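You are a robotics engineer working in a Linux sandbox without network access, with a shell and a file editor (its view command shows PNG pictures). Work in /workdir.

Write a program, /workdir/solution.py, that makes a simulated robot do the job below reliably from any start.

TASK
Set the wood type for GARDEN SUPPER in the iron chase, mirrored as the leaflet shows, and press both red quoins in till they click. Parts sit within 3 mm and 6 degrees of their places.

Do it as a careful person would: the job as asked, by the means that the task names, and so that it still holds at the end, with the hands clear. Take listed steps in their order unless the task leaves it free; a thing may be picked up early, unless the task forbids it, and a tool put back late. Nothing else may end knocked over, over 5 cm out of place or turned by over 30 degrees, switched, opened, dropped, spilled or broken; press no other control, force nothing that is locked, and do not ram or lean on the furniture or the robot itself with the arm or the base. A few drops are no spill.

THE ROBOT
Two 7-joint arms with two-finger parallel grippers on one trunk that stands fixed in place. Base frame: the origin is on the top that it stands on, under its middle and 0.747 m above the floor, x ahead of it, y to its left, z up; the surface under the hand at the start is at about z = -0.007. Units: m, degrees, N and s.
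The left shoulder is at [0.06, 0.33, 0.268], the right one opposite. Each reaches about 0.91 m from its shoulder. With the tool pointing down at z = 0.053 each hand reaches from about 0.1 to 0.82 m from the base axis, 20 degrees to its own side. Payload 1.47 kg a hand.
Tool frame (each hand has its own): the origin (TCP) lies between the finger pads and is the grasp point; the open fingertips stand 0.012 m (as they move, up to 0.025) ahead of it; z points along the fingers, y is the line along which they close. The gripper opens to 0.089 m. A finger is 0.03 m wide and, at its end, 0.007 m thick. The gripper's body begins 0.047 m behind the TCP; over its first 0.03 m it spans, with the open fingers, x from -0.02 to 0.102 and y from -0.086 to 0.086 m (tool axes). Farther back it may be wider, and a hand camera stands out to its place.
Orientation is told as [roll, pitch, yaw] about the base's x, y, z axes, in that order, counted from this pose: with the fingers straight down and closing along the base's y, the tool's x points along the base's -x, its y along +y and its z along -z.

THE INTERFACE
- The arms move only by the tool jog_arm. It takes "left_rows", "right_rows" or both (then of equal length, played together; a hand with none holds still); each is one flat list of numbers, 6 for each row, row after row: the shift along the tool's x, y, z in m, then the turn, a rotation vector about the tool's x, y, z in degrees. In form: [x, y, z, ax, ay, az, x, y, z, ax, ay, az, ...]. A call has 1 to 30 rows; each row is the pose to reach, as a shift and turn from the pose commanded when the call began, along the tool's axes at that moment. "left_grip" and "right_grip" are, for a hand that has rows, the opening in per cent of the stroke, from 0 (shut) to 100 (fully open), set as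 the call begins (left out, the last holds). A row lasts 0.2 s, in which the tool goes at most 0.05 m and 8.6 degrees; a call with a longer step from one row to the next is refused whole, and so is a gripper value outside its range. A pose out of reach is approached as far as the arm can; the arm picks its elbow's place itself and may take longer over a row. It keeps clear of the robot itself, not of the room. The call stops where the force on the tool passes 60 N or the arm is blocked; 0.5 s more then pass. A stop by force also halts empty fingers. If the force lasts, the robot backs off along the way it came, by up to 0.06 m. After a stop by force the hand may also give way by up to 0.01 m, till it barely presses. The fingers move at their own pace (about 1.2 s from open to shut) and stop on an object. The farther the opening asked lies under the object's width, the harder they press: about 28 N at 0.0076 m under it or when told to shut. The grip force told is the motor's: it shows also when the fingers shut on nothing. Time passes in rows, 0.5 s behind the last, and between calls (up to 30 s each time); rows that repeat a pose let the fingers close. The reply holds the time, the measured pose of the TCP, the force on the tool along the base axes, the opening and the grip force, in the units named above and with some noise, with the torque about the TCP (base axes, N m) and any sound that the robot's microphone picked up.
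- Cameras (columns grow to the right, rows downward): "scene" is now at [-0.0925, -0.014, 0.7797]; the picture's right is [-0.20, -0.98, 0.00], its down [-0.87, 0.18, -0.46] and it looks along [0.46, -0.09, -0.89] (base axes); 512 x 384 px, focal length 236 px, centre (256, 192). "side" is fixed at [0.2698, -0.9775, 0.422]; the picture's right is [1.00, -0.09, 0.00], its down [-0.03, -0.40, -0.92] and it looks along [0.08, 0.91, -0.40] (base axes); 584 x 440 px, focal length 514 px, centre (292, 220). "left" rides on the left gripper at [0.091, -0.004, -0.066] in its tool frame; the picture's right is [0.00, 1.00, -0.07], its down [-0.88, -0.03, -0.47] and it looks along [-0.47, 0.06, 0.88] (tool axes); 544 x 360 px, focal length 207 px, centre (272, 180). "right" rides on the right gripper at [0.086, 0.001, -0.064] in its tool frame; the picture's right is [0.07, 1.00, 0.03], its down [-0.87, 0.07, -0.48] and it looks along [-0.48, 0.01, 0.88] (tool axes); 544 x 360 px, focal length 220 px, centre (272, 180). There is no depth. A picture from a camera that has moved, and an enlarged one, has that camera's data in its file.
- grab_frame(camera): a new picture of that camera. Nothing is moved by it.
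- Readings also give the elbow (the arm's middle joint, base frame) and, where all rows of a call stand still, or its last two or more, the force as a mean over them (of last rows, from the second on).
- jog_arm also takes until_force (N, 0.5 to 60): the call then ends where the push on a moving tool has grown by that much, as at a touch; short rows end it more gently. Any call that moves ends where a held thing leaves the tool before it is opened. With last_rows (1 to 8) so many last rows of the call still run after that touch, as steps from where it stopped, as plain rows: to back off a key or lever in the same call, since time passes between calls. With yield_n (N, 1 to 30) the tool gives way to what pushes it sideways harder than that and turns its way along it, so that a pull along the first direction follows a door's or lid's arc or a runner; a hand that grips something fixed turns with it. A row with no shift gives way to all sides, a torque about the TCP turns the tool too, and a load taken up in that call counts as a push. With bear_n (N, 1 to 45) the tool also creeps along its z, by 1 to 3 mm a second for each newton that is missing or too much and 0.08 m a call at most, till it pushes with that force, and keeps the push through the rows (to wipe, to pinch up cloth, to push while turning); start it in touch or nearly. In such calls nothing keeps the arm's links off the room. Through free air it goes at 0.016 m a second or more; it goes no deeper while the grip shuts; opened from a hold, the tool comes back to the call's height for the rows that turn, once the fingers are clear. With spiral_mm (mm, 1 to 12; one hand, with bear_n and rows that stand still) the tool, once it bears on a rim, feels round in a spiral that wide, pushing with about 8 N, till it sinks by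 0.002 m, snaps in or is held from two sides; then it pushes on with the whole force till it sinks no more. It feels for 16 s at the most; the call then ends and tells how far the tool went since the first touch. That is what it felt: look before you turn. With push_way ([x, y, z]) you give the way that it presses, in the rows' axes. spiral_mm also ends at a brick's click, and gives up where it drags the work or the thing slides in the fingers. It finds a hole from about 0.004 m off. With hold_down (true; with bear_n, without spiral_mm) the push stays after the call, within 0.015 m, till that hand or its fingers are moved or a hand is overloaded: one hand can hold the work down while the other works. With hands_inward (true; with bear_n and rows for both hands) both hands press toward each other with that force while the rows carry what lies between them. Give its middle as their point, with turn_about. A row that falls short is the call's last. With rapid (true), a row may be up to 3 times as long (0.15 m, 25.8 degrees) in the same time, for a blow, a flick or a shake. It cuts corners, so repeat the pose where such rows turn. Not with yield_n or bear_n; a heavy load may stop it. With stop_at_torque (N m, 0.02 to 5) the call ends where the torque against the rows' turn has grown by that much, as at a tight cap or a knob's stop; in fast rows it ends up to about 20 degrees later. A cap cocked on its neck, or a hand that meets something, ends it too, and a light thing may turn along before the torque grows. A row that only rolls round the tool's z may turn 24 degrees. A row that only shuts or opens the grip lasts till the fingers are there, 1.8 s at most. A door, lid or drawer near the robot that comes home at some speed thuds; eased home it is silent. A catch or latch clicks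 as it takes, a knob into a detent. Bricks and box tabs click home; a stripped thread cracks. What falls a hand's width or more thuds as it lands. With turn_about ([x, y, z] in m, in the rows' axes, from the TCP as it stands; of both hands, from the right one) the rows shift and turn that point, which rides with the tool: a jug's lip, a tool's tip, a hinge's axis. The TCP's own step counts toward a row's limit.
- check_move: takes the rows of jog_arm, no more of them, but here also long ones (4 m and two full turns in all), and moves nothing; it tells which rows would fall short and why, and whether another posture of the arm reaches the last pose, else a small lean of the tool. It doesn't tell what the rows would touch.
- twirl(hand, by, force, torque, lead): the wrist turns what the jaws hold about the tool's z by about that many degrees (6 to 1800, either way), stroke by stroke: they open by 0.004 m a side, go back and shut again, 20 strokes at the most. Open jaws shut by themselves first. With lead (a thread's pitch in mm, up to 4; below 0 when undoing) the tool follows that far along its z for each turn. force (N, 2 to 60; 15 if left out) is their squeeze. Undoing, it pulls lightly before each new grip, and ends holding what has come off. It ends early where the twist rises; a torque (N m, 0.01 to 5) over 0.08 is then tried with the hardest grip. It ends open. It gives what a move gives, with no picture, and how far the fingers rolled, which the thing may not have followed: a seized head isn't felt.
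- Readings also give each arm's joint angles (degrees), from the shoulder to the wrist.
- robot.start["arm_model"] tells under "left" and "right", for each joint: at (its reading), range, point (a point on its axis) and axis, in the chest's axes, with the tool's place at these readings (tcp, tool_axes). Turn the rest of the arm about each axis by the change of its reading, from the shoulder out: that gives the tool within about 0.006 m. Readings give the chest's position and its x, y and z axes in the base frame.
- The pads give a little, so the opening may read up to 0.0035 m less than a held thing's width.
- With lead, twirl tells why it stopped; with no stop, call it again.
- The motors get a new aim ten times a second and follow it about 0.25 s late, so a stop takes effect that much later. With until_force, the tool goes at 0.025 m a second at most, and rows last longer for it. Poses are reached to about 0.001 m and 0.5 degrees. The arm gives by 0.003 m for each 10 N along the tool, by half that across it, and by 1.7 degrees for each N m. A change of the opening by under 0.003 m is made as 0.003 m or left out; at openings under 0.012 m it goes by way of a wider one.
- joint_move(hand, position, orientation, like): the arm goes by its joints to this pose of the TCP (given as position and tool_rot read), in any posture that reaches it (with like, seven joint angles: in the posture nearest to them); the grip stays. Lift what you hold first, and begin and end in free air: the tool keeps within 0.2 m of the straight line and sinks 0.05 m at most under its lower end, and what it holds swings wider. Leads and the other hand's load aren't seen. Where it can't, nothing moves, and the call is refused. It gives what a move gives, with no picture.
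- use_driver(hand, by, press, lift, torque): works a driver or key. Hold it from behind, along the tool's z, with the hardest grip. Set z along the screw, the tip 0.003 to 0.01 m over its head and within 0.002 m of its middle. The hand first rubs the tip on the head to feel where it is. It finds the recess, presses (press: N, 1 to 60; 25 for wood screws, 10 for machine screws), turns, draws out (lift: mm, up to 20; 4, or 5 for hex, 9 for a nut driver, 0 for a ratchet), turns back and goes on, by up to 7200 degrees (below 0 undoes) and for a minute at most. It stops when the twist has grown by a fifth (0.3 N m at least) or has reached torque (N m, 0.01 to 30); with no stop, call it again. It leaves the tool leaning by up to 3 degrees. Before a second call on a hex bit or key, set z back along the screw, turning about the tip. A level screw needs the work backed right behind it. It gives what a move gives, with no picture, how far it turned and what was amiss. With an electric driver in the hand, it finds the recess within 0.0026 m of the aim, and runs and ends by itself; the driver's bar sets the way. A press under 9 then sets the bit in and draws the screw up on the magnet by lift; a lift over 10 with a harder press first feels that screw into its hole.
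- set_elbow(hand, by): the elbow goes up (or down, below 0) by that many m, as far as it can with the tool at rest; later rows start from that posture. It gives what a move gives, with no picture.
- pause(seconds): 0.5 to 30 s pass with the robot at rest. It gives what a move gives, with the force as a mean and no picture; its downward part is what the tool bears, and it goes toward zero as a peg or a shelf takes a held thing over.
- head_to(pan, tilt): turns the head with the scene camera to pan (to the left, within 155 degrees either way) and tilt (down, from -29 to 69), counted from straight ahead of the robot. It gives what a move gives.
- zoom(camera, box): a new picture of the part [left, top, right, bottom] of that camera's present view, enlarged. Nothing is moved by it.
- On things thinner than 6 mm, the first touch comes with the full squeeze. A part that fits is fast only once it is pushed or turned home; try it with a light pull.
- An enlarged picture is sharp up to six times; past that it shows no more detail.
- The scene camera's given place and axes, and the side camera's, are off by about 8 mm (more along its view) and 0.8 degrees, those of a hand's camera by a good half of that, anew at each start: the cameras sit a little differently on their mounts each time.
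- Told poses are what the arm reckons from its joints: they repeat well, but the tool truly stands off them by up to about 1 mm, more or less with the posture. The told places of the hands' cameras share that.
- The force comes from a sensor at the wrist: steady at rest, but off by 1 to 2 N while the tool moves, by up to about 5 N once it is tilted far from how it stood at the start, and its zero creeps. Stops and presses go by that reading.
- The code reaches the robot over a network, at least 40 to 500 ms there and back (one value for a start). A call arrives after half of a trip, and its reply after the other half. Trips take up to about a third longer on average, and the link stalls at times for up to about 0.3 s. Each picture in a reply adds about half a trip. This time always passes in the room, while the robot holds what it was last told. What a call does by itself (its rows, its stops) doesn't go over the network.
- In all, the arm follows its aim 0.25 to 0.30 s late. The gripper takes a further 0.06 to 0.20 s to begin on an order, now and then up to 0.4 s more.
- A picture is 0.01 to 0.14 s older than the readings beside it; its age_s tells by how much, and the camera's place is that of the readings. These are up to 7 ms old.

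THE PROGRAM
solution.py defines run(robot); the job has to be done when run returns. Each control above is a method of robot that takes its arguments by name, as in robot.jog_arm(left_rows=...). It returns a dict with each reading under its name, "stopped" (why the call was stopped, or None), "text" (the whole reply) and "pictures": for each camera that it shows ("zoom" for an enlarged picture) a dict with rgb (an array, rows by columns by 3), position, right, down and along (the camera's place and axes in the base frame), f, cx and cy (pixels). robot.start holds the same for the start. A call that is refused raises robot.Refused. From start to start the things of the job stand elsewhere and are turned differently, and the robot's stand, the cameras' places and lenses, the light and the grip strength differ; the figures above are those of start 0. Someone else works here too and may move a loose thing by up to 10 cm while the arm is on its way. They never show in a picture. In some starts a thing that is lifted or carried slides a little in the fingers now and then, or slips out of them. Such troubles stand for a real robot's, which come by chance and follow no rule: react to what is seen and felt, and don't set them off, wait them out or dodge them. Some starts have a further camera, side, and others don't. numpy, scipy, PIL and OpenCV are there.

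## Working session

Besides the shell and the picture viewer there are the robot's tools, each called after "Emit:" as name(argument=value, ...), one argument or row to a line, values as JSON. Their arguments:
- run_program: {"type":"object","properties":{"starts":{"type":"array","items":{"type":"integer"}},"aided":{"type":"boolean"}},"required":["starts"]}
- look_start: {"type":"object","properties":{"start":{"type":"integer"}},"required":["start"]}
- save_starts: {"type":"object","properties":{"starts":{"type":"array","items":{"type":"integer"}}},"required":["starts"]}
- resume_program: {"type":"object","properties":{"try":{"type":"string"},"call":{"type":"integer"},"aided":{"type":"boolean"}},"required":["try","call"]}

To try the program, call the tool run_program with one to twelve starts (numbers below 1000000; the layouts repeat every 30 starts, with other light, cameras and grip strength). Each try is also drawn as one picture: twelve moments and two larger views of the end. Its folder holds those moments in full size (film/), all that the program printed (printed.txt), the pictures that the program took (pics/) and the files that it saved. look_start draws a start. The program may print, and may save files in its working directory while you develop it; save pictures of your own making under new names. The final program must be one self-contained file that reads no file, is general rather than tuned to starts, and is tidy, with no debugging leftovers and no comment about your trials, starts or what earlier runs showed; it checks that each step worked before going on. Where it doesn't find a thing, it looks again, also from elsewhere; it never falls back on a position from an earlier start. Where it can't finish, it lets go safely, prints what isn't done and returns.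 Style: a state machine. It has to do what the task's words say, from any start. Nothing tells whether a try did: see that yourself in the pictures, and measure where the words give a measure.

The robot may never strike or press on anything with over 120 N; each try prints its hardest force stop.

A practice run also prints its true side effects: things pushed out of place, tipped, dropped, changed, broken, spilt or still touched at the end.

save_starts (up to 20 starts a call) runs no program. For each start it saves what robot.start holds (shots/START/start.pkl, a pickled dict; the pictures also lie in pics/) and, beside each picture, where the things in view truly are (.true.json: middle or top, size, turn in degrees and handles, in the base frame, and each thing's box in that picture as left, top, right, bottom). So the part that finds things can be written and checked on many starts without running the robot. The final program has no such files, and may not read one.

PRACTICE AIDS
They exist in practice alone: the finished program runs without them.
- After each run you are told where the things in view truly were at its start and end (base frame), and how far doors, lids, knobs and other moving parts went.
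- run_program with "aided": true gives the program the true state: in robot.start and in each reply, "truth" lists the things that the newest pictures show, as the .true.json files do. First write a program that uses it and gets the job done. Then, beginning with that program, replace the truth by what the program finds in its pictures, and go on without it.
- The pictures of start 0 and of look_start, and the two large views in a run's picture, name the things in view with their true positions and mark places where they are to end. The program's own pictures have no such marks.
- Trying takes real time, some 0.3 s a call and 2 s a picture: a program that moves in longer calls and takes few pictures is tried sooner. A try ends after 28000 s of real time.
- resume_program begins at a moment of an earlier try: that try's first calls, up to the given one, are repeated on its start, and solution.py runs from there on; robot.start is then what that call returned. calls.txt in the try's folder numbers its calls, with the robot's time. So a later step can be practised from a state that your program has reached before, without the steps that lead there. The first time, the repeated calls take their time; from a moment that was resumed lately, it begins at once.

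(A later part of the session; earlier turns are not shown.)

```bash
cd /workdir; cat src/d_find.py
```

```text
# ---------------------------------------------------------------- finding the parts

class Part:
    """A part as it was seen. `faced` tells that its top face was seen, so the pose is known in full."""

    def __init__(self, shape, pose, score, faced=True):
        self.shape, self.kind, self.pose, self.score, self.faced = shape, shape.kind, pose, score, faced

    @property
    def box(self):
        return self.shape.bounds.moved(self.pose)

    @property
    def upright(self):
        return self.faced and self.pose[2, 2] > 0.8

    @property
    def credible(self):
        return self.score > 0.7

    def coincides(self, other):
        """Whether both are sightings of one thing."""
        return any(a.box.distance([*b.pose[:2, 3], a.pose[2, 3]]) < 1 * MM for a, b in ((self, other), (other, self)))


def distinct(parts):
    kept = []
    for part in sorted(parts, key=lambda p: -p.score):
        if not any(part.coincides(other) for other in kept):
            kept.append(part)
    return kept


def level_map(view, z, step):
    """The view laid out on the level z: the picture, where it is valid, and each pixel's place."""
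    corners = view.on_level(np.array([(0, 0), (0, 1), (1, 0), (1, 1)]) * (view.size - 1), z)
    corners = np.clip(corners, *(view.on_level(view.size / 2, z) + [[-0.3], [0.3]]))
    low, high = corners.min(axis=0), corners.max(axis=0)
    x, y = np.meshgrid(np.arange(low[0], high[0], step), np.arange(low[1], high[1], step))
    places = np.dstack([x, y, np.full_like(x, z)])
    return view.sample(view.project(places)), view.shows(places.reshape(-1, 3)).reshape(x.shape), places


def peaks(values, width, least, most):
    """Row and column of the highest local maxima."""
    rows, columns = np.nonzero((values == ndimage.maximum_filter(values, width)) & (values > least))
    return sorted(zip(rows, columns), key=lambda at: -values[at])[:most]


TEMPLATE_STEP = 1.25 * MM


@lru_cache(maxsize=None)
def glyph_templates(slope):
    """Every glyph at every turn as seen along y with that slope, in groups of one window size."""
    groups = []
    for width, kinds in ((32, [kind for kind in GLYPHS if kind != "leaf"]), (48, ["leaf"])):
        ticks = (np.arange(2 * width) - width + 0.5) * TEMPLATE_STEP / 2
        grid = np.dstack(np.meshgrid(ticks, ticks))
        labels, patterns, masks = [], [], []
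        for kind in kinds:
            shape = part_shape(kind, 1.0)
            for angle in range(0, 180, 5) if shape.reversible else range(0, 360, 10):
                axes = turn(z=angle)[:2, :2]
                ink, wood = (cv2.resize(cv2.GaussianBlur(m.astype(np.float32), (0, 0), 1.0), (width, width),
                                        interpolation=cv2.INTER_AREA).ravel()
                             for m in shape.face_seen(grid @ axes, np.array([0, slope]) @ axes))
                mask = (ink + wood > 0.75).astype(np.float32)
                labels.append((kind, angle))
                patterns.append(unit((wood - wood @ mask / mask.sum()) * mask))
                masks.append(mask)
        groups.append((width, labels, np.array(patterns), np.array(masks)))
    return groups


def glyph_guesses(view, point, normal, scale):
    """Template matches on the plane through a point, as (correlation, kind, pose of the glyph's top)."""
    sight = point - view.eye
    if unit(sight) @ normal > -0.35:
        return []
    away = unit(sight - normal * (sight @ normal) + np.cross(normal, (1e-6, 2e-6, 3e-6)))
    plane = shift(*point)
    plane[:3, :3] = np.stack([np.cross(away, normal), away, normal], axis=1)
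    step, guesses = TEMPLATE_STEP * scale, []
    for width, labels, patterns, masks in glyph_templates(min(2, round(-2 * (sight @ away) / (sight @ normal)) / 2)):
        slack = width // 3
        side = width + 2 * slack
        patch = woodness(view.flatten(plane, 2 * side, 2 * side, step / 2))
        patch = cv2.resize(patch - patch.mean(), (side, side), interpolation=cv2.INTER_AREA)
        windows = np.lib.stride_tricks.sliding_window_view(patch, (width, width)).reshape(-1, width * width)
        area = masks.sum(axis=1)
        scatter = windows ** 2 @ masks.T - (windows @ masks.T) ** 2 / area
        match = windows @ patterns.T / np.sqrt(np.maximum(scatter, 0) + 0.03 ** 2 * area)
        for i in np.argsort(-match.max(axis=0))[:6]:
            row, column = np.array(divmod(match[:, i].argmax(), 2 * slack + 1)) - slack
            kind, angle = labels[i]
            guesses.append((match[:, i].max(), kind, plane @ shift(column * step, row * step) @ turn(z=angle)))
    return guesses


def glyph_match(view, shape, pose, screens=()):
    """Correlation of the picture with the face of a block at that pose."""
    eye = apply(inv(pose), view.eye)
    x, y = np.meshgrid(*(np.arange(-h, h, 0.5 * MM) for h in shape.half[:2]))
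    points = np.stack([x.ravel(), y.ravel(), np.full(x.size, shape.half[2] + shape.relief)], axis=1)
    ink, wood = shape.face_seen(points, (points - eye)[:, :2] / (eye - points)[:, 2:])
    points = apply(pose, points)
    used = (ink | wood) & view.shows(points, screens)
    if eye[2] < 0 or used.mean() < 0.5:
        return 0.0
    seen, expected = woodness(view.colours(points[used])), wood[used] * 1.0
    return np.mean((seen - seen.mean()) * expected) / (np.hypot(seen.std(), 0.03) * expected.std() + 1e-9)


def fit_part(views, shape, pose, reach, loose, screens=()):
    """The part, moved onto the edges in the views and scored."""
    pose, share = fit_edges(views, shape, pose, reach, loose, screens)
    if shape.relief:
        return Part(shape, pose, 0.7 * max(glyph_match(view, shape, pose, screens) for view in views) + 0.3 * share)
    return Part(shape, pose, outline_match(views, shape, pose, screens))


def best_of(parts, least=-1.0):
    return max((part for part in parts if part is not None and part.score > least), key=lambda p: p.score, default=None)


def body_colours(views, shape, pose):
    points = apply(pose, grid((-0.85, -0.4, 0, 0.4, 0.85), (-0.6, 0.6), (-0.6, 0.6)) * shape.half)
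    return np.concatenate([view.colours(points) for view in views])


def identify_block(view, point, normals, scale):
    """The block whose glyph lies near that point and faces about one of these ways, or None."""
    guesses = glyph_guesses(view, point, normals[0], scale)
    if max((guess[0] for guess in guesses), default=0) < 0.45:
        return None
    for normal in normals[1:]:
        guesses += glyph_guesses(view, point, normal, scale)
    guesses.sort(key=lambda guess: -guess[0])
    tried, found = [], []
    for match, kind, top in guesses:
        if match < max(0.6, guesses[0][0] - 0.12) or len(tried) == 4:
            break
        shape = part_shape(kind, scale)
        if any(kind == k and (shape.reversible or top[:3, 0] @ t[:3, 0] > 0.7) for k, t in tried):
            continue
        tried.append((kind, top))
        found.append(fit_part([view], shape, top @ shift(z=-shape.half[2] - shape.relief), 2 * MM, (5, 5, 4, 6, 6, 8)))
    return best_of(found, 0.68)


def confirm_block(views, view, block):
    """A block that was found in one of the views, fitted to them all; None if they disagree."""
    shape, ray = block.shape, unit(block.pose[:3, 3] - view.eye)
    others = [other for other in views if other is not view]
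    top = shift(z=shape.half[2] + shape.relief)
    square = resting_frames(block.pose)[0]
    fits = []
    for guess in (block.pose, levelled(block.pose @ top @ square) @ inv(top @ square)):
        guess = max((shift(*ray * d * MM) @ guess for d in sorted(np.arange(-15, 16, 1.5), key=abs)),
                    key=lambda pose: sum(glyph_match(other, shape, pose) for other in others))
        fits.append(fit_part(views, shape, guess, 2.5 * MM, (6, 6, 6, 12, 12, 12)))
    return best_of(fits, 0.72)


def find_blocks(view, ground, scale):
    """Blocks that stand with the glyph up, level or leaning."""
    picture, valid, places = level_map(view, ground + 3 * MM + 23.3 * MM * scale, 1.0 * MM)
    wood = cv2.GaussianBlur(woodness(picture), (0, 0), 0.9)
    dy, dx = np.gradient(wood) * ndimage.binary_erosion(valid, iterations=3)
    weight = 1 / (dx * dx + dy * dy + 0.06 ** 2)
    xx, xy, yy = (cv2.GaussianBlur(product * weight, (0, 0), 8) for product in (dx * dx, dx * dy, dy * dy))
    busy = (xx + yy) / 2 - np.hypot((xx - yy) / 2, xy)
    normals = unit(np.array([(0, 0, 1), (0.28, 0, 1), (-0.28, 0, 1), (0, 0.28, 1), (0, -0.28, 1)]))
    blocks = []
    for at in peaks(busy * valid, 13, 0.025, 24):
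        if all(block.box.distance(places[at] - (0, 0, 8 * MM)) > 0 for block in blocks):
            block = identify_block(view, places[at], normals, scale)
            blocks += [block] * (block is not None)
    return blocks


def strip_guesses(view, ground, scale):
    """Poses of dark bars of a strip's size, best first."""
    step = 1.0 * MM
    half = part_shape("strip", scale).half
    top = ground + 4 * MM + 2 * half[2]
    picture, valid, places = level_map(view, top, step)
    shade = cv2.GaussianBlur(np.log(picture[..., 1] + picture[..., 2] + 10), (0, 0), 1.0)
    slopes = np.dstack(np.gradient(shade)[::-1]) * ndimage.binary_erosion(valid, iterations=3)[..., None]
    side = int(np.hypot(*valid.shape))
    middle = (np.array(valid.shape[::-1]) - 1) / 2
    origin = places[0, 0] + (*middle * step, 0)
    length, width = round(2 * half[0] / step), 2 * half[1] / step
    rows, guesses = np.arange(side), []
    for angle in np.arange(0, 180, 2.5):
        plane = shift(*origin) @ turn(z=angle)
        warp = np.c_[plane[:2, :2], middle - plane[:2, :2] @ [side / 2, side / 2]]
        along, across = (np.tanh(cv2.warpAffine((slopes @ plane[:2, k]).astype(np.float32), warp, (side, side),
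                                                flags=cv2.WARP_INVERSE_MAP | cv2.INTER_LINEAR) / 0.07) for k in (0, 1))
        runs = cv2.blur(across * (1 - 0.7 * abs(along)), (length // 3, 1))
        rises, falls = (cv2.dilate(sign * runs, np.ones((3, 1))) for sign in (1, -1))
        eye = apply(inv(plane), view.eye) / step
        flank = (eye[1] + side / 2 - rows) * 2 * half[2] / (view.eye[2] - ground)
        upper, lower = (np.clip(np.round(rows + sign * (width / 2 + np.maximum(sign * flank, 0))), 0, side - 1).astype(int)
                        for sign in (1, -1))
        bar = np.minimum(rises[upper], falls[lower])
        thirds = [np.roll(bar, k * (length // 3), axis=1) for k in (-1, 0, 1)]
        score = (np.min(thirds, axis=0) + np.mean(thirds, axis=0)) / 2
        if score.max() > 0.25:
            for row, column in peaks(score, 25, 0.25, 4):
                place = shift((column - side / 2) * step, (row - side / 2) * step, -half[2])
                guesses.append(Part(part_shape("strip", scale), plane @ place, score[row, column]))
    return [guess.pose for guess in distinct(guesses)[:8]]


def fit_strip(views, shape, guess, ground):
    """The strip that lies along a guess, or beside it, as the guess may be its shadow; or None."""
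    stereo = len(views) > 1
    guess = placed(levelled(guess), (*guess[:2, 3], ground + shape.half[2]))
    turns = [turn(z=yaw) @ turn(y=pitch) for yaw in np.arange(-3.75, 4, 1.25) for pitch in ((-3, 0, 3) if stereo else [0])]
    offsets = grid(np.arange(-24, 25, 2), np.arange(-21, 22, 1.5), (0, 3, 6, 9) if stereo else [4]) * MM @ guess[:3, :3].T
    scores = sweep(views, [Box(guess @ one, shape.half) for one in turns], offsets, 1.0 * MM)
    loose = (3, 3, 3, 6, 6, 2) if stereo else (3, 3, 2, 1, 1, 2)
    strip = best_of(fit_part(views, shape, shift(*offset) @ guess @ turns[number], 1.5 * MM, loose)
                    for number, offset in best_places(scores, offsets, 6 if stereo else 3, 4 * MM))
    if strip is None or strip.score < 0.5 or np.median(woodness(body_colours(views, shape, strip.pose), 1.0)) < 0.15:
        return None
    if stereo:
        rolled = fit_part(views, shape, shift(z=MM) @ strip.pose @ turn(x=90), 1.5 * MM, loose)
        return rolled if rolled.score > strip.score + 0.1 else strip
    return strip


def stripe_seen(view, shape, pose):
    """Whether the top face of a quoin at that pose shows and bears the stripe."""
    if unit(apply(inv(pose), view.eye) - (0, 0, shape.half[2]))[2] < 0.2:
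        return False
    x = np.linspace(-0.8, 0.8, 15) * STRIPE_HALF[0] * shape.scale
    lanes = [np.median(redness(view.colours(apply(pose, np.c_[x, 0 * x + y * MM, 0 * x + shape.half[2]]))))
             for y in range(-7, 8)]
    return min(lanes[4:11]) < min(max(lanes[:4]), max(lanes[11:])) * 0.5


def find_quoins(views, ground, scale):
    """Quoins on any face."""
    shape, quoins = part_shape("quoin", scale), []
    rests = [turn(z=angle) @ roll for angle in (0, -20, 20) for roll in (turn(), turn(x=90))]
    for patch, length, _ in red_patches(views[0], ground + 12 * MM, 3e-4, 32e-4):
        if not 0.04 < length < 0.09 or any(quoin.box.distance(patch[:3, 3]) < 0 for quoin in quoins):
            continue
        fits = [fit_edges(views, Silhouette(shape), patch @ rest, 6 * MM, (6, 6, 5, 6, 6, 10)) for rest in rests]
        pose, share = max(fits, key=lambda fit: fit[1])
        colours = body_colours(views, shape, pose)
        orange = np.median(colours[:, 1] - colours[:, 2]) > 0.12 * np.median(colours[:, 0])
        if share < 0.5 or orange or np.percentile(redness(colours), 70) < 0.45:
            continue
        faces = [pose @ turn(x=angle) for angle in (0, 90, 180, 270)]
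        faced = best_of(fit_part(views, shape, face, 2.5 * MM, (4, 4, 4, 8, 8, 5))
                        for face in faces if any(stripe_seen(view, shape, face) for view in views))
        quoins.append(faced or Part(shape, pose, share, faced=False))
    return quoins


def find_tumbled(views, shapes, middle, radius, grounds, known):
    """A block of one of these shapes that lies near a point with its glyph to the side or down, or None."""
    rests = [(shape, turn(z=yaw) @ roll) for shape in shapes for yaw in range(0, 180, 9)
             for roll in (turn(x=90), turn(y=90), turn(x=180))]
    rests = [(shape, shift(*middle[:2], -apply(rest, shape.bounds.corners())[:, 2].min()) @ rest) for shape, rest in rests]
    offsets = grid(*[np.arange(-radius, radius, 2.5 * MM)] * 2, grounds)
    spots = offsets + (*middle[:2], 12 * MM)
    wooden = np.mean([woodness(view.colours(spots), 1.0) > 0.35 for view in views], axis=0) > 0.6
    offsets = offsets[np.all([wooden] + [box.distance(spots) > 5 * MM for box in known], axis=0)]
    if not len(offsets):
        return None
    scores = sweep(views, [Box(pose, shape.half).reframed(resting_frames(pose)[0]) for shape, pose in rests],
                   offsets, 1.5 * MM)
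    plain = []
    for number, offset in best_places(scores, offsets, 8, 5 * MM):
        shape, pose = rests[number]
        pose, _ = fit_edges(views, Silhouette(shape), shift(*offset) @ pose, 3 * MM, (4, 4, 3, 5, 5, 8))
        plain.append(Part(shape, pose, outline_match(views, Silhouette(shape), pose), faced=False))
    block = best_of(plain, 0.45)
    if block is None:
        return None
    faced = []
    for view, face in itertools.product(views, np.vstack([np.eye(3), -np.eye(3)])):
        middle = apply(block.box.pose, face * block.box.half)
        seen = identify_block(view, middle, [block.pose[:3, :3] @ face], block.shape.scale)
        faced.append(seen and confirm_block(views, view, seen))
    return best_of(faced) or block


def find_parts(views, ground, scale, strips=()):
    """The parts in one view, or in several views of one place. `strips` are poses where to expect one."""
    parts = []
    for view in views:
        for block in find_blocks(view, ground, scale):
            if len(views) == 1:
                parts.append(block)
            elif not any(part and part.kind == block.kind and part.coincides(block) for part in parts):
                parts.append(confirm_block(views, view, block))
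    parts += find_quoins(views, ground, scale)
    for guess in (*strips, *(strip_guesses(views[0], ground, scale) if len(views) == 1 else ())):
        parts.append(fit_strip(views, part_shape("strip", scale), guess, ground))
    return distinct(part for part in parts if part)
```

```bash
cd /workdir; cat src/e_arm.py src/f_room.py
```

```text
# ---------------------------------------------------------------- the robot

DOWN = np.diag([-1.0, 1.0, -1.0, 1.0])  # the tool pointing down and closing along y
STROKE = 88.7 * MM
FINGER_HALF_WIDTH = 15 * MM
TIP_THICKNESS = 7.3 * MM
RIB_THICKNESS = 14 * MM                 # of a finger with the rib on its back
RIB_START = 7 * MM                      # from the fingertip
WRIST = np.array([(0, 0, -165, 42), (0, 0, -210, 42), (0, 0, -255, 45)]) * MM  # spheres, in the tool frame
MOST_FOLD = 168                         # degrees of the elbow, for a move by the joints
ELBOW_ROOM = 0.26                       # that an arm may take up outside its shoulder, where a wall may be


def tip_length(opening):
    """How far the fingertips stand ahead of the TCP; they swing on links."""
    return np.sqrt((55 * MM) ** 2 - (opening / 2 - 9 * MM) ** 2) - 30 * MM


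def hand_spheres(opening):
    """Points and spheres (x, y, z, radius) that outline the hand, in the tool frame."""
    gap, tip = opening / 2, tip_length(opening)
    pad = grid(np.linspace(-1, 1, 7) * FINGER_HALF_WIDTH, (0, TIP_THICKNESS), np.arange(0, -33, -8) * MM, [0])
    rib = grid((-7.5 * MM, 0, 7.5 * MM), [RIB_THICKNESS], np.arange(0, -25, -6) * MM - RIB_START, [0])
    links = np.array([(-6, 8, -42, 11), (6, 8, -42, 11), (0, 26, -61, 12), (0, 38, -72, 12)]) * MM
    side = np.vstack([np.vstack([pad, rib, links]) + (0, gap, tip, 0), np.array([(0, 22, -72, 31), (0, 15, -112, 37)]) * MM])
    camera_and_motor = np.array([(95, 0, -78, 21), (60, 0, -110, 10), (-40, 0, -105, 26)]) * MM
    return np.vstack([side, side * (1, -1, 1, 1), camera_and_motor, WRIST])


def finger_screens(opening):
    """What the fingers hide from the hand's camera, in the tool frame."""
    gap, tip = opening / 2, tip_length(opening)
    pieces = [(FINGER_HALF_WIDTH, -0.6 * MM, RIB_THICKNESS, 0), (17 * MM, -2 * MM, 45 * MM, 34 * MM)]
    return [Box.between((-x - MM, sign * (gap + inner), -0.1), (x + MM, sign * (gap + outer), tip + MM - start))
            for x, inner, outer, start in pieces for sign in (-1, 1)]


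class Link:
    """The robot's controls, its newest readings, what it has heard and whether it has felt a thing slip out."""

    def __init__(self, robot):
        self.robot = robot
        self.readings = dict(robot.start)
        self.sounds = []
        self.slipped = False

    def call(self, control, **arguments):
        reply = getattr(self.robot, control)(**arguments)
        self.readings.update(reply)
        self.sounds += [line for line in reply["text"].splitlines() if line.startswith("heard")]
        self.slipped |= "left the tool" in (reply["stopped"] or "")
        return reply


class Camera:
    """One of the robot's cameras. `carrier` gives the pose of what it rides on, `screens` what rides along."""

    def __init__(self, link, name, carrier=lambda: np.eye(4), screens=lambda: []):
        self.link, self.name, self.carrier, self.screens = link, name, carrier, screens
        self.mount = np.eye(4)
        self.frame = self.whole()
        self.on_carrier = inv(carrier()) @ self.frame.told

    def _view(self, picture):
        return View(picture, self.mount, [box.moved(self.carrier()) for box in self.screens()])

    def whole(self):
        return self._view(self.link.call("grab_frame", camera=self.name)["pictures"][self.name])

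    def preview(self, carrier):
        """The camera's geometry with its carrier at that pose."""
        self.frame.told, self.frame.mount = carrier @ self.on_carrier, self.mount
        self.frame.screens = [box.moved(carrier) for box in self.screens()]
        return self.frame

    def close_up(self, points):
        """An enlarged picture of the part of the view that these points span."""
        pixels = self.preview(self.carrier()).project(points)
        low = np.clip(pixels.min(axis=0), 0, self.frame.size - 40)
        high = np.clip(pixels.max(axis=0), low + 40, self.frame.size)
        reply = self.link.call("zoom", camera=self.name, box=[int(edge) for edge in (*low, *high)])
        return self._view(reply["pictures"]["zoom"])


class Arm:
    """One arm: its readings, its kinematics and its plain moves. `aim` follows the commanded pose."""

    def __init__(self, link, name):
        self.link, self.name = link, name
        model = link.readings["arm_model"][name]
        chest = shift(*link.readings["chest position"])
        chest[:3, :3] = Rotation.from_matrix(np.transpose(link.readings["chest axes"])).as_matrix()
        self.rest_joints, self.limits = np.array(model["at"]), np.array(model["range"])
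        self.points, self.axes = apply(chest, model["point"]), unit(np.array(model["axis"]) @ chest[:3, :3].T)
        self.rest_tool = chest @ shift(*model["tcp"])
        self.rest_tool[:3, :3] @= Rotation.from_matrix(np.transpose(model["tool_axes"])).as_matrix()
        self.shoulder = self.points[0]
        self.side = np.sign(self.shoulder[1])
        self.camera = Camera(link, name, lambda: self.pose, lambda: finger_screens(self.opening))
        self.aim = self.pose

    def reading(self, what):
        return np.array(self.link.readings[f"{self.name}_{what}"], float)

    @property
    def pose(self):
        pose = shift(*self.reading("position"))
        pose[:3, :3] = Rotation.from_euler("xyz", self.reading("tool_rot"), degrees=True).as_matrix()
        return pose @ DOWN

    @property
    def joints(self):
        return self.reading("joint angles")

    @property
    def opening(self):
        return float(self.reading("gripper_width"))

    @property
    def force(self):
        return self.reading("ft_force")

    def chain(self, joints):
        """The tool's pose at these joint angles, with a point on each joint's axis and the axes."""
        rotation, offset, points, axes = np.eye(3), np.zeros(3), [], []
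        for point, axis, angle in zip(self.points, self.axes, np.radians(joints - self.rest_joints)):
            points.append(rotation @ point + offset)
            axes.append(rotation @ axis)
            rotation = rotation @ cv2.Rodrigues(axis * angle)[0]
            offset = points[-1] - rotation @ point
        moved = shift(*offset)
        moved[:3, :3] = rotation
        return moved @ self.rest_tool, np.array(points), np.array(axes)

    def solve(self, pose):
        """Joint angles for a pose, with the elbow up and in; None if it is out of reach."""
        out = apply(pose, (0, 0, -0.25)) - self.shoulder
        best, best_slack = None, 1.0
        for twist in (0, 25, -25, 50, -50):
            joints = np.array([self.axes[0, 2] * np.degrees(np.arctan2(out[1], out[0])) - twist, 0, twist, 115, 0, 65, 0])
            joints[6] = yaw_of(inv(self.chain(joints)[0]) @ pose) * np.sign(self.axes[6] @ self.rest_tool[:3, 2])
            joints = self.solve_near(joints, pose)
            if joints is not None and self.elbow_gap(joints) > 0 and self.slack(joints) > best_slack:
                best, best_slack = joints, self.slack(joints) + 3
            if best_slack > 12:
                break
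        return best

    def solve_near(self, joints, pose):
        """Joint angles for a pose that are near these and have the same twist of the upper arm; or None."""
        for _ in range(20):
            tool, points, axes = self.chain(joints)
            miss = np.r_[pose[:3, 3] - tool[:3, 3], 0.2 * cv2.Rodrigues(pose[:3, :3] @ tool[:3, :3].T)[0].ravel()]
            if norm(miss) < 0.3 * MM:
                return wrap(joints - self.limits.mean(axis=1)) + self.limits.mean(axis=1)
            slopes = np.hstack([np.cross(axes, tool[:3, 3] - points), 0.2 * axes]).T * [1, 1, 0, 1, 1, 1, 1]
            step = np.degrees(slopes.T @ np.linalg.solve(slopes @ slopes.T + 1e-4 * np.eye(6), miss))
            joints = joints + step * min(1, 30 / abs(step).max())
        return None

    def slack(self, joints):
        """Degrees left to the nearest end of a joint."""
        return min((joints - self.limits[:, 0]).min(), (self.limits[:, 1] - joints).min())

    def elbow_gap(self, joints):
        """How much of the room outside the shoulder the upper arm and the elbow leave free."""
        out = (self.chain(joints)[1][2:4, 1] - self.shoulder[1]) * self.side
        return ELBOW_ROOM - max(out + (0.06, 0.11))

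    def _rows(self, poses):
        legs = [inv(self.aim) @ pose for pose in poses]
        return {f"{self.name}_rows": [float(value) for leg in legs for value in (*leg[:3, 3], *rotvec(leg))]}

    def move(self, *path, step=0.04, opening=None, **options):
        """Moves the tool through these poses on straight lines. Returns why it was stopped, or None."""
        poses = [self.aim]
        for start, end in zip((self.aim, *path), path):
            count = int(max(norm(end[:3, 3] - start[:3, 3]) / step, angle_between(start, end) / 8)) + 1
            poses += [between(start, end, k / count) for k in range(1, count + 1)]
        if opening is not None:
            options[f"{self.name}_grip"] = float(np.clip(100 * opening / STROKE, 0, 100))
        for first in range(1, len(poses), 30):
            rows = poses[first:first + 30]
            stopped = self.link.call("jog_arm", **self._rows(rows), **options)["stopped"]
            if stopped:
                self.aim = self._nearest_on(poses) if "row's line" in stopped else self.pose
                return stopped
            self.aim = rows[-1]
        return None

    def _nearest_on(self, poses):
        here = self.pose
        steps = [between(a, b, part) for a, b in zip(poses, poses[1:]) for part in np.linspace(0, 1, 11)]
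        return min(steps, key=lambda pose: norm(pose[:3, 3] - here[:3, 3]) + 0.02 * np.linalg.norm((pose - here)[:3, :3]))

    def set_opening(self, opening):
        """Opens or shuts the fingers and waits for them."""
        for _ in range(3):
            before = self.opening
            self.move(self.aim, opening=opening)
            if abs(self.opening - opening) < 2 * MM or abs(self.opening - before) < 0.3 * MM or self.squeezes:
                return

    @property
    def squeezes(self):
        return self.reading("grasp_force") > 8

    def reaches(self, *path):
        return "fall short" not in self.link.call("check_move", **self._rows(path))["text"]

    def swing(self, pose, joints):
        """Goes to a pose by the joints. Returns whether it got there."""
        angles = Rotation.from_matrix((pose @ DOWN)[:3, :3]).as_euler("xyz", degrees=True)
        try:
            stopped = self.link.call("joint_move", hand=self.name, position=pose[:3, 3].tolist(),
                                     orientation=angles.tolist(), like=joints.tolist())["stopped"]
        except self.link.robot.Refused:
            return False
        self.aim = self.pose if stopped else pose
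        return not stopped


# ---------------------------------------------------------------- the forme

ROWS = ("GARDEN"[::-1], ["strip"], ["leaf", "daisy", "leaf"], ["strip"], "SUPPER"[::-1], ["strip"], ["quoin"] * 2)


class Slot:
    """A part's place in the chase's frame. `filled` is the pose of the part that sits there."""

    def __init__(self, shape, x, y, row, column):
        self.shape, self.kind = shape, shape.kind
        self.pose = shift(x, y, shape.half[2])
        self.row, self.column = row, column
        self.ends_row = column == len(ROWS[row]) - 1
        self.filled = None
        self.clicked = False
        self.attempts = 0

    def __str__(self):
        return f"{self.kind} (row {self.row + 1}, place {self.column + 1})"

    @property
    def rim(self):
        """Height of the wall or strip that the fingertips have to stay over."""
        beside_wall = self.row == 0 or self.kind == "strip"
        return (WALL_HEIGHT if beside_wall else SIZES["strip"][2] * MM) * self.shape.scale

    def facing(self, pose):
        """A part's pose, told the way round that is nearer to the slot's if both ways are alike."""
        return pose @ turn(z=180) if self.shape.reversible and pose[0, 0] < 0 else pose


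def lay_out(scale):
    """The slots in the order of setting: row by row from the far wall, with the play shared out evenly."""
    rows = [[part_shape(kind, scale) for kind in row] for row in ROWS]
    width, y = INNER * scale
    y_gap = 2 * (y - sum(row[0].half[1] for row in rows)) / (len(rows) + 1)
    slots = []
    for number, row in enumerate(rows):
        x, x_gap = -width, 2 * (width - sum(shape.half[0] for shape in row)) / (len(row) + 1)
        y -= y_gap + 2 * row[0].half[1]
        for column, shape in enumerate(row):
            x += x_gap + 2 * shape.half[0]
            middle = SEAT * (2 * column - 1, 1) * scale if shape.kind == "quoin" else (x - shape.half[0], y + shape.half[1])
            slots.append(Slot(shape, *middle, number, column))
    return slots


# ---------------------------------------------------------------- the work place

CARRY_HEIGHT = 0.05                     # of the lowest point of hand and load, over the table
DETOURS = (None, (0.28, -0.17, -0.13), (0.33, 0, -0.1))  # from the left shoulder
MAST = Box.between((-0.06, 0, 0), (-0.04, 0, 0.8), 0.04)


class Bench:
    """What is known of the work place, and the ways through it."""

    def __init__(self, arms):
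        self.arms = arms
        self.table = 0.0
        self.body = [MAST] + [Box.between(arm.shoulder * (1, 1, 0), arm.shoulder, 0.058) for arm in arms]
        self.fixtures = self.body
        self.chase, self.chase_shape = None, ChaseShape(1.0)
        self.slots, self.loose = [], []
        self.at_work = list(arms)

    @property
    def scale(self):
        return self.chase_shape.scale

    def set_backdrop(self, leaflet):
        """Keeps the arms off the leaflet, if it was seen, and off the wall that it stands before."""
        wall = Box.between((0, -1.5, -0.1), (0.5, 1.5, 1.5))
        if leaflet:
            top = leaflet.pose @ shift(leaflet.half[0], 0, leaflet.half[2])
            self.fixtures = self.body + [wall.moved(shift(*top[:2, 3]) @ turn(z=yaw_of(top) / 2)), leaflet]
        else:
            self.fixtures = self.body + [wall.moved(shift(self.chase[0, 3] + 0.2) @ turn(y=LEAFLET_LEAN / 2))]

    def contents(self, without=None):
        """The parts that are set, in the chase's frame."""
        return [slot.shape.bounds.moved(slot.filled) for slot in self.slots if slot.filled is not None and slot is not without]

    def forme(self, without=None):
        return [box.moved(self.chase) for box in self.chase_shape.walls + self.contents(without)]

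    def things(self, without=None):
        loose = [part.box for part in self.loose if part is not without and part.credible]
        return [self.chase_shape.plate.moved(self.chase)] + self.forme() + loose

    def clearance(self, pose, spheres, boxes):
        """The least distance of spheres that ride with a pose from these boxes and the table."""
        points = apply(pose, spheres[:, :3])
        near = [box.distance(points) for box in boxes if box.distance(pose[:3, 3]) < 0.35]
        return (np.min(near + [points[:, 2] - self.table], axis=0) - spheres[:, 3]).min()

    def obstacles(self, arm):
        """The fixtures and the shoulder of the other arm, which is parked."""
        bulge = arm.shoulder * (1, -1, 1) + (0.02, 0.072 * arm.side, 0)
        return self.fixtures + [Box.between(bulge, bulge + (0, 0, 0.05), 0.065)]

    def forearm_gap(self, arm, joints):
        forearm = np.linspace(*arm.chain(joints)[1][3:5], 6)
        return min(box.distance(forearm).min() for box in self.obstacles(arm)) - 0.05

    def park(self, arm):
        """Takes an arm up in front of its shoulder, out of the scene camera's way."""
        goal = shift(*arm.shoulder + (0.25, 0.07 * arm.side, 0.13)) @ turn(z=180) @ DOWN
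        if self._go(arm, goal, None):
            self.at_work.remove(arm)

    def park_all(self, but=None):
        for arm in sorted(self.at_work, key=lambda arm: -arm.pose[1, 3] * arm.side):
            if arm is not but:
                self.park(arm)

    def travel(self, arm, goal, load=None):
        """Takes the tool to a pose over all that lies on the table. `load` is the box that it holds."""
        self.park_all(but=arm)
        self.at_work = [other for other in self.arms if other is arm or other in self.at_work]
        return self._go(arm, goal, load)

    def _go(self, arm, goal, load):
        """Takes the tool into the open, swings it over by the joints, if need be by a detour, and brings it down."""
        joints = arm.solve(goal)
        if joints is None:
            return False
        spheres = hand_spheres(arm.opening)
        if load:
            spheres = np.vstack([spheres, np.c_[load.corners(), np.zeros(8)]])
        for detour in DETOURS:
            for height in (CARRY_HEIGHT, 0.075, 0.12):
                way_out, start = self._into_the_open(arm, arm.aim, arm.joints, spheres, height)
                way_in, end = self._into_the_open(arm, goal, joints, spheres, height)
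                postures = [start, end]
                if detour:
                    middle = arm.solve(shift(*arm.shoulder + np.multiply(detour, (1, arm.side, 1))) @ turn(z=180) @ DOWN)
                    postures[1:1] = [np.r_[middle[:6], posture[6]] for posture in postures]
                if all(self._passable(arm, *leg, spheres) for leg in zip(postures, postures[1:])):
                    break
            else:
                continue
            poses = [arm.chain(posture)[0] for posture in postures[1:-1]] + way_in[-1:]
            if self._follow(arm, way_out) and all(map(arm.swing, poses, postures[1:])):
                return self._follow(arm, way_in[::-1])
            if load and arm.link.slipped:
                break
        return False

    def _into_the_open(self, arm, pose, joints, spheres, height):
        """The way from a pose up to that height and away from the robot's body; and the joint angles at its end."""
        way = [pose]
        lift = height - self.clearance(pose, spheres, [])
        nearest = min(self.body, key=lambda box: box.distance(pose[:3, 3]))
        away = unit((pose - nearest.pose)[:2, 3])
        for retreat in (0, 0.03, 0.06, 0.1, 0.14):
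            end = shift(*away * retreat, lift * (lift > 1 * MM)) @ pose
            found = arm.solve_near(joints, end)
            joints = joints if found is None else found
            if found is not None and found[3] < MOST_FOLD and self.clearance(end, spheres, self.body) > 0.025:
                break
        if lift > 1 * MM and retreat:
            way.append(shift(*away * 0.01, lift) @ pose)
        return way + [end] * bool(lift > 1 * MM or retreat), joints

    def _passable(self, arm, one, other, spheres):
        """Whether the even way from one posture to the other is clear, or no nearer to anything than its ends."""
        postures = np.linspace(one, other, 5 + int(abs(other - one).max() / 12))
        poses = [arm.chain(joints)[0] for joints in postures]
        gaps = np.array([(self.clearance(pose, spheres, self.obstacles(arm)) - 0.02, self.clearance(pose, spheres, []) - 0.044,
                          self.forearm_gap(arm, joints) - 0.02, arm.elbow_gap(joints))
                         for pose, joints in zip(poses, postures)])
        bow = norm((poses[len(poses) // 2] - (poses[0] + poses[-1]) / 2)[:3, 3])
        return bow < 0.16 and (gaps.min(axis=0) > np.minimum(0, np.minimum(gaps[0], gaps[-1])) - 4 * MM).all()

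    @staticmethod
    def _follow(arm, way):
        """Moves the tool on from the first pose of a way, through the others; returns whether it arrived."""
        if len(way) == 1:
            return True
        if (len(way) > 2 and not arm.reaches(*way[1:])) or arm.move(*way[1:], way[-1]):
            return False
        if norm((arm.pose - way[-1])[:3, 3]) > 5 * MM or angle_between(arm.pose, way[-1]) > 3:
            arm.aim = arm.pose
            return False
        return True

    def viewpoints(self, arms, points, surround, eye):
        """Arms and tool poses that put the hand's camera at the eye, or near it, with the points in plain view."""
        turns = [turn(z=yaw) @ turn(y=lean) @ DOWN for yaw in range(0, 360, 30) for lean in (0, -25, 30)]
        inward = unit(np.array([0.33, 0.0, eye[2] + 0.1]) - eye)
        for retreat, arm in itertools.product((0, 0.04, 0.08, 0.13), arms):
            spheres = hand_spheres(arm.opening)
            for pose in [arm.aim] + sorted(turns, key=lambda pose: angle_between(arm.aim, pose) + 400 * (1 + pose[2, 2])):
                pose = placed(pose, eye + inward * retreat - pose[:3, :3] @ arm.camera.on_carrier[:3, 3])
                view = arm.camera.preview(pose)
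                if (view.shows(points).all() and view.frames(surround).all() and self.clearance(pose, spheres, []) > CARRY_HEIGHT
                        and self.clearance(pose, spheres, self.obstacles(arm)) > 0.027):
                    joints = arm.solve(pose)
                    if joints is not None and joints[3] < MOST_FOLD:
                        yield arm, pose

    def look(self, arms, subject, way, margin):
        """A close-up of a box with that margin round it, by a hand camera that stands that way off it; or None."""
        corners = subject.corners()
        rim = grid((-margin, margin), (-margin, margin), [0]) @ levelled(subject.pose)[:3, :3].T
        needed, wanted = ((corners[:, None] + rim * part).reshape(-1, 3) for part in (0.5, 1))
        for arm, pose in itertools.islice(self.viewpoints(arms, corners, needed, subject.pose[:3, 3] + way), 4):
            if self.travel(arm, pose):
                return arm.camera.close_up(wanted)
        return None

    def arms_for(self, point):
        """The arms, the handier one for that place first."""
        return sorted(self.arms, key=lambda arm: norm(point - arm.shoulder) - 0.1 * (arm in self.at_work))
```

```bash
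cd /workdir; cat src/g_plan.py; cat dev/tail.py; cat lg.sh seg.sh dev/ed.py
```

```text
# ---------------------------------------------------------------- choosing a grasp

class Grasp:
    """A way to take a part.

    `pose` is the part's pose, `grip` the tool's pose in the part's frame and `width` the size between the pads.
    With `rest`, the part can't be set from this grasp and is first put down elsewhere, turned that way up.
    """

    def __init__(self, part, pose, frame, along, height, lean=0, rest=None):
        self.part, self.shape, self.pose, self.rest = part, part.shape, pose, rest
        box = part.shape.bounds.reframed(frame)
        self.width = 2 * box.half[1]
        self.grip = (box.pose @ shift(along, 0, height - box.half[2]) @ turn(y=lean) @ DOWN
                     @ shift(z=-tip_length(self.width)))
        self.cost = abs(lean) / 40
        self.arm = self.opening = None

    @property
    def tool(self):
        return self.pose @ self.grip

    @property
    def load(self):
        """The held part, in the tool frame."""
        return self.shape.bounds.moved(inv(self.grip))


def setting_grasps(part, slot):
    """Grasps from above that leave the fingers clear of all else in the chase."""
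    half = part.shape.half
    if part.kind == "strip":
        quarter, height, spots = 0, 2 * half[2] - 6 * MM, (0, 12, -12, 24, -24)
    elif part.kind == "quoin":
        quarter, height, spots = 90, slot.rim + 1.8 * MM, (0, 3, -3)
    else:
        least = max(0, (FINGER_HALF_WIDTH - half[0]) / MM + 3)
        quarter, height, spots = 0, slot.rim + 1.3 * MM, (least, least + 3) + (10, -8) * (part.kind == "leaf")
    for pose in [part.pose, part.pose @ turn(z=180)][:1 + part.shape.reversible]:
        for (rank, spot), side in itertools.product(enumerate(spots), (1, -1)):
            grasp = Grasp(part, pose, turn(z=quarter + 90 - 90 * side), side * spot * MM, height)
            grasp.cost += 0.15 * rank
            yield grasp


def moving_grasps(part):
    """Grasps for putting a part down elsewhere; one that lies on another face is turned toward upright."""
    for frame, lean, roll in itertools.product(resting_frames(part.pose), range(-30, 61, 15), (0, 90, -90)):
        half, up = part.shape.bounds.reframed(frame).half, frame[2, 2]
        rest = turn(y=roll) @ inv(frame)
        if half[1] > 0.035 or not -30 <= lean + roll <= 60 or (roll and rest[2, 2] < up + 0.5):
            continue
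        lowest = [3 * MM + FINGER_HALF_WIDTH * abs(np.sin(np.radians(angle))) for angle in (lean, lean + roll)]
        if roll:
            spots = [(np.sign(roll) * (half[0] - max(lowest[1], half[0] - 6 * MM)), max(lowest[0], half[2] - 6 * MM))]
        else:
            heights = (max(lowest[0], 0.8 * half[2]), max(lowest[0], 2 * half[2] - 6 * MM - part.shape.relief))
            spots = [(k * max(half[0] - 12 * MM, 9 * MM), height) for height in heights for k in (0, 1, -1)]
        for rank, (along, height) in enumerate(spots):
            grasp = Grasp(part, part.pose, frame, along, height, lean, rest)
            grasp.cost += 0.3 * (rank > 0) + 5 * (1 - rest[2, 2])
            yield grasp


def reach_cost(bench, arm, pose):
    """How awkward a tool pose is for an arm; None if it is out of reach."""
    joints = arm.solve(pose) if norm(pose[:3, 3] - arm.shoulder) < 0.8 else None
    if joints is None:
        return None
    gap = min(bench.forearm_gap(arm, joints), bench.clearance(pose, WRIST, bench.obstacles(arm)))
    if gap < 0:
        return None
    return (max(0, 1 - arm.slack(joints) / 12) + max(0, 1 - gap / 0.05) + 2 * norm(pose[:2, 3] - arm.shoulder[:2])
            + 0.25 * (arm not in bench.at_work))


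def feasible_grasps(bench, part, grasps, slot, failed):
    """Those of the grasps that are clear and in reach, each with its arm and opening; the best first."""
    things, found = bench.things(without=part), []
    for grasp in grasps:
        tool, rooms = grasp.tool, []
        for gap in (7 * MM, 4.5 * MM, 2.5 * MM):
            spheres = hand_spheres(grasp.width + 2 * gap)
            rooms.append((min(gap, bench.clearance(tool, spheres, things + bench.fixtures)), gap))
        room, gap = max(rooms)
        if room < 0.8 * MM:
            continue
        spheres = hand_spheres(grasp.width + 2 * gap)
        body_room = bench.clearance(tool, spheres[spheres[:, 3] > 0], bench.fixtures)
        cost = grasp.cost + 2 * max(0, 1 - room / (5 * MM)) + 2 * max(0, 1 - body_room / 0.03)
        poses = [tool, tool @ shift(z=-0.05)] + [bench.chase @ slot.pose @ grasp.grip] * (grasp.rest is None)
        for arm in bench.arms:
            costs = list(itertools.takewhile(lambda c: c is not None, (reach_cost(bench, arm, pose) for pose in poses)))
            if len(costs) == len(poses):
                option = copy.copy(grasp)
                option.arm, option.opening = arm, grasp.width + 2 * gap
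                option.cost = cost + max(costs) + 3 * sum(
                    one is arm and apart(pose, tool) < 0.02 and angle_between(pose, tool) < 10 for one, pose in failed)
                found.append(option)
    return sorted(found, key=lambda grasp: grasp.cost)


def choose_grasp(bench, part, slot, failed):
    """The grasp that brings a part nearer to its slot, or None."""
    if part.upright:
        direct = feasible_grasps(bench, part, setting_grasps(part, slot), slot, failed)
        if direct and direct[0].cost < 5:
            return direct[0]
    return next(iter(feasible_grasps(bench, part, moving_grasps(part), slot, failed)), None)


def resting_places(bench, grasp, overview):
    """Poses where a held part can be put down; first those from which it can well be taken on toward a slot."""
    slot, others = next(slot for slot in bench.slots if slot.kind == grasp.shape.kind), []
    for pose in itertools.islice(free_poses(bench, grasp, overview), 30):
        onward = choose_grasp(bench, Part(grasp.shape, pose, 1.0), slot, [])
        if onward and onward.cost < 3 and (onward.rest is None or pose[2, 2] < 0.5):
            yield pose
        else:
            others.append(pose)
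    yield from others


def free_poses(bench, grasp, overview):
    """Poses of a held part on free, even ground that the hand can bring it to; the best first."""
    arm, boxes = grasp.arm, bench.things() + bench.fixtures
    spots = grid(np.arange(0.16, 0.5, 0.02), np.arange(-0.42, 0.43, 0.02), [bench.table])
    handiness = 3 * abs(norm(spots[:, :2] - arm.shoulder[:2]) - 0.38) + norm(spots - arm.pose[:3, 3])
    body = grid(np.linspace(-1, 1, 7), (-1, 1), (-1, 1)) * (grasp.shape.half + 5 * MM)
    spheres = hand_spheres(grasp.width + 12 * MM)
    options = []
    for yaw in range(0, 360, 30):
        rest = turn(z=yaw) @ grasp.rest
        rest = shift(z=-apply(rest, grasp.shape.bounds.corners())[:, 2].min()) @ rest
        points = spots[:, None] + apply(rest, body) * (1, 1, 0)
        room = np.min([box.distance(points + (0, 0, 8 * MM)) for box in boxes], axis=(0, 2))
        uneven = np.ptp(woodness(overview.sample(overview.project(points)), 1.0), axis=1)
        costs = (4 * np.maximum(0, 1 - room / 0.04) ** 2 + 3 * np.maximum(0, uneven - 0.2) + handiness
                 + angle_between(rest @ grasp.grip, arm.pose) / 1000)
        options += [(costs[at], shift(*spots[at]) @ rest) for at in np.argsort(costs)[:12] if room[at] > 4 * MM]
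    for _, pose in sorted(options, key=lambda option: option[0]):
        tool = pose @ grasp.grip
        if bench.clearance(tool, spheres, boxes) > 2 * MM and bench.clearance(tool, spheres[spheres[:, 3] > 0], boxes) > 8 * MM:
            cost = reach_cost(bench, arm, tool)
            if cost is not None and cost < 2:
                yield pose


# ================================================================ development tracing (not in the final program)
import time, pickle, traceback, functools
np.set_printoptions(precision=1, suppress=True, linewidth=200)
J = None; NCALL = [0]; TRUTH = []
def P(*a): print('%d|%.0f' % (NCALL[0], J.link.readings['clock'] if J else 0), *a)
def tk(t):
    k = t['name'].replace('letter ', '').replace(' block', '').replace('spacing ', ''); return k.upper() if len(k) == 1 else k
def desc(p):
    if p is None: return 'None'
    s = '%s %.2f %s yaw%.0f tilt%.0f%s' % (p.kind, p.score, (p.pose[:3, 3] * 1e3).round().astype(int), yaw_of(p.pose), np.degrees(np.arccos(np.clip(p.pose[2, 2], -1, 1))), '' if p.faced else ' UNFACED')
    T = [t for t in J.link.readings.get('truth') or [] if tk(t) == p.kind and norm(np.array(t['centre']) - p.pose[:3, 3]) < .03]
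    if T: s += ' err%s y%.0f T%d' % ((p.box.pose[:3, 3] - T[0]['centre']) * 1e3, wrap(2 * (yaw_of(p.pose) - T[0]['yaw'])) / 2 if p.shape.reversible else wrap(yaw_of(p.pose) - T[0]['yaw']), T[0]['tilt'])
    return s
def hook(cls, name, after, before=None):
    f = getattr(cls, name)
    @functools.wraps(f)
    def g(self, *a, **k):
        b = before(self, *a) if before else None
        r = f(self, *a, **k); after(self, r, b, *a, **k); return r
    setattr(cls, name, g)
def _call(s, r, b, control, **k):
    NCALL[0] += 1
    if r.get('stopped') and 'as much as was asked' not in r['stopped']: P('  STOP', control, r['stopped'][:150])
    for l in r['text'].splitlines():
        if l.startswith('heard'): P('  HEARD', l)
        if 'short' in l: P('  SHORT', control, l[:170])
hook(Link, 'call', _call)
def _view(s, v, b, pic):
    v.id = NCALL[0]
    META[v.id] = dict(mount=v.mount, screens=[(x.pose, x.half) for x in v.screens], pic={k: x for k, x in pic.items() if k != 'rgb'})
    cv2.imwrite('v%04d.png' % v.id, np.asarray(pic['rgb'])[:, :, ::-1])
META = {}
hook(Camera, '_view', _view)
def ch(s): return '%s %.2f' % (s.bench.chase[:3, 3] * 1e3, yaw_of(s.bench.chase))
def F(s): return s.bench.chase[:3, :3].T @ s.grasp.arm.force
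hook(Job, 'calibrate_hand', lambda s, r, b, a: P('cal', a.name, round(r, 4), ch(s)))
hook(Job, 'survey', lambda s, r, b: P('survey', '; '.join('%s %.2f (%.0f,%.0f)%s' % (p.kind, p.score, *p.pose[:2, 3] * 1e3, '' if p.upright else 'L') for p in s.bench.loose), 'leaflet', (s.bench.fixtures[-1].pose @ shift(-s.bench.fixtures[-1].half[0], 0, s.bench.fixtures[-1].half[2]))[:3, 3] * 1e3))
hook(Job, 'look_closely', lambda s, r, b, e: P('LOOK', s.slot, '->', desc(r)))
hook(Job, 'look_around', lambda s, r, b, p: P('  around', np.array(p) * 1e3, [desc(x)[:24] for x in r]))
hook(Job, 'look_for_tumbled', lambda s, r, b, sh, p: P('  tumbled', np.array(p) * 1e3, desc(r)))
hook(Job, 'pick', lambda s, r, b: P('  pick', s.grasp.arm.name, 'cost %.1f lean %.0f open %.1f w %.1f/%.1f' % (s.grasp.cost, np.degrees(np.arccos(min(1, -s.grasp.tool[2, 2]))), (s.grasp.opening - s.grasp.width) * 500, s.grasp.arm.opening * 1e3, s.grasp.width * 1e3), '->', r.__name__))
hook(Job, 'measure_grip', lambda s, r, b: P('  grip', r, 'score %.2f' % max(FITS[b[1]:]), len(FITS) - b[1], (inv(s.grasp.grip) - inv(b[0]))[:3, 3] * 1e3, rotvec(inv(s.grasp.grip) @ b[0]), 'tip %.1f at %.0f' % (s.fingertips()[:, 2].min() * 1e3, inv(s.grasp.grip)[0, 3] * 1e3), ' '.join(desc(Part(s.grasp.shape, s.grasp.arm.pose @ inv(s.grasp.grip), 0)).split('tilt')[1:])), lambda s: (s.grasp.grip, len(FITS)))
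hook(Job, 'track_chase', lambda s, r, b, a: P('  chase', r, ch(s), 'share %.2f' % SHARES[-1]))
hook(Job, 'lower', lambda s, r, b, *a, **k: (not r or s.link.readings['stopped']) and P('  lower', r, np.array(a) * 1e3, s.held_offset() * 1e3, F(s)))
hook(Job, 'slide_left', lambda s, r, b, *a, **k: P('  slide', r is not None, s.held_offset() * 1e3, F(s)))
hook(Job, 'leave_part', lambda *a: None, lambda s: P('  leave', s.held_offset() * 1e3, F(s)))
hook(Job, 'sits', lambda s, r, b, slot, v, w: P('  sits', slot.kind, r, '%.2f' % LAST[0].score, (inv(s.bench.chase) @ LAST[0].pose - slot.pose)[:3, 3] * 1e3, rotvec(inv(s.bench.chase) @ LAST[0].pose)))
MOVES = []
hook(Arm, 'move', lambda s, r, b, *a, **k: MOVES.append((s.pose, s.force, bool(r))))
hook(Job, 'push', lambda s, r, b, sl: P('  push', r, *['%s%s%s' % (apply(inv(s.bench.chase), m[0][:3, 3])[1:] * 1e3 - (1e3 * (sl[0].pose[1, 3] - sl[0].shape.half[1]), 24.4), (s.bench.chase[:3, :3].T @ m[1])[1:], '*' * m[2]) for m in MOVES[-4:-1]], round(s.grasp.arm.opening * 1e3, 1)))
hook(Bench, '_go', lambda s, r, b, arm, goal, load: r or P('  NOGO', arm.name, goal[:3, 3] * 1e3, arm.joints, arm.solve(goal)))
hook(Arm, 'swing', lambda s, r, b, p, q: (not r or abs(s.joints - q).max() > 12) and P('  swing', r, b, q, s.joints), lambda s, *a: s.joints)
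for n in ('put_aside', 'recover', 'back_out', 'make_room', 'press_quoin', 'review'):
    hook(Job, n, lambda *a: None, lambda s, n=n: P('  ' + n.upper()))
FITS = []; LAST = [None]; SHARES = []
_fp = fit_part; _fe = fit_edges
def fit_part(*a, **k):
    r = _fp(*a, **k); FITS.append(r.score); LAST[0] = r; return r
def fit_edges(*a, **k):
    r = _fe(*a, **k); SHARES.append(r[1]); return r
def run(robot):
    global J
    t0 = time.time(); J = Job(robot)
    f = Link.call
    def limited(s, *a, **k):
        if NCALL[0] > LIMIT: raise RuntimeError('call limit')
        try: return f(s, *a, **k)
        except robot.Refused as e: P('  REFUSED', a, str(e)[:200]); raise
    Link.call = limited
    try: J.run()
    except Exception: print(traceback.format_exc()[-1500:])
    finally:
        b = J.bench
        pickle.dump(dict(views=META, chase=b.chase, scale=b.scale, table=b.table), open('meta.pkl', 'wb'))
        print('real %.0f cpu %.0f' % (time.time() - t0, time.process_time()), 'set', sum(s.filled is not None for s in b.slots))
        print(' ' * 3000)
LIMIT = 1300
# condensed log: hides routine lines
grep -v '^\s*$' $1/printed.txt | grep -Ev '  chase True|  leave |  slide True|sits .* True|grip True|pick .* cost [01]\.[0-9] lean [0-9] .*carry|REFUSED|  swing |LOOK.*tilt[0-9] |LOOK.*tilt0|LOOK.*tilt1[0-9] |REVIEW|RECOVER|  push |PUT_ASIDE| cal |survey' | cut -c1-${2:-130}
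grep -v '^\s*$' $1/printed.txt | grep -v 'REFUSED\|swing' | awk -F'|' "\$1>=$2&&\$1<=$3" | cut -c1-${4:-140}

def sub(f, a, b):
    s = open(f).read(); assert s.count(a) == 1, (f, a, s.count(a)); open(f, 'w').write(s.replace(a, b))
def between(f, a, b, new):
    s = open(f).read(); i = s.index(a); j = s.index(b, i) if b else len(s); open(f, 'w').write(s[:i] + new + s[j:])
A,B,C,D,E,F,G,H = ['/workdir/src/' + n + '.py' for n in 'a_base b_shapes c_view d_find e_arm f_room g_plan h_job'.split()]
T = '/workdir/dev/tail.py'
```

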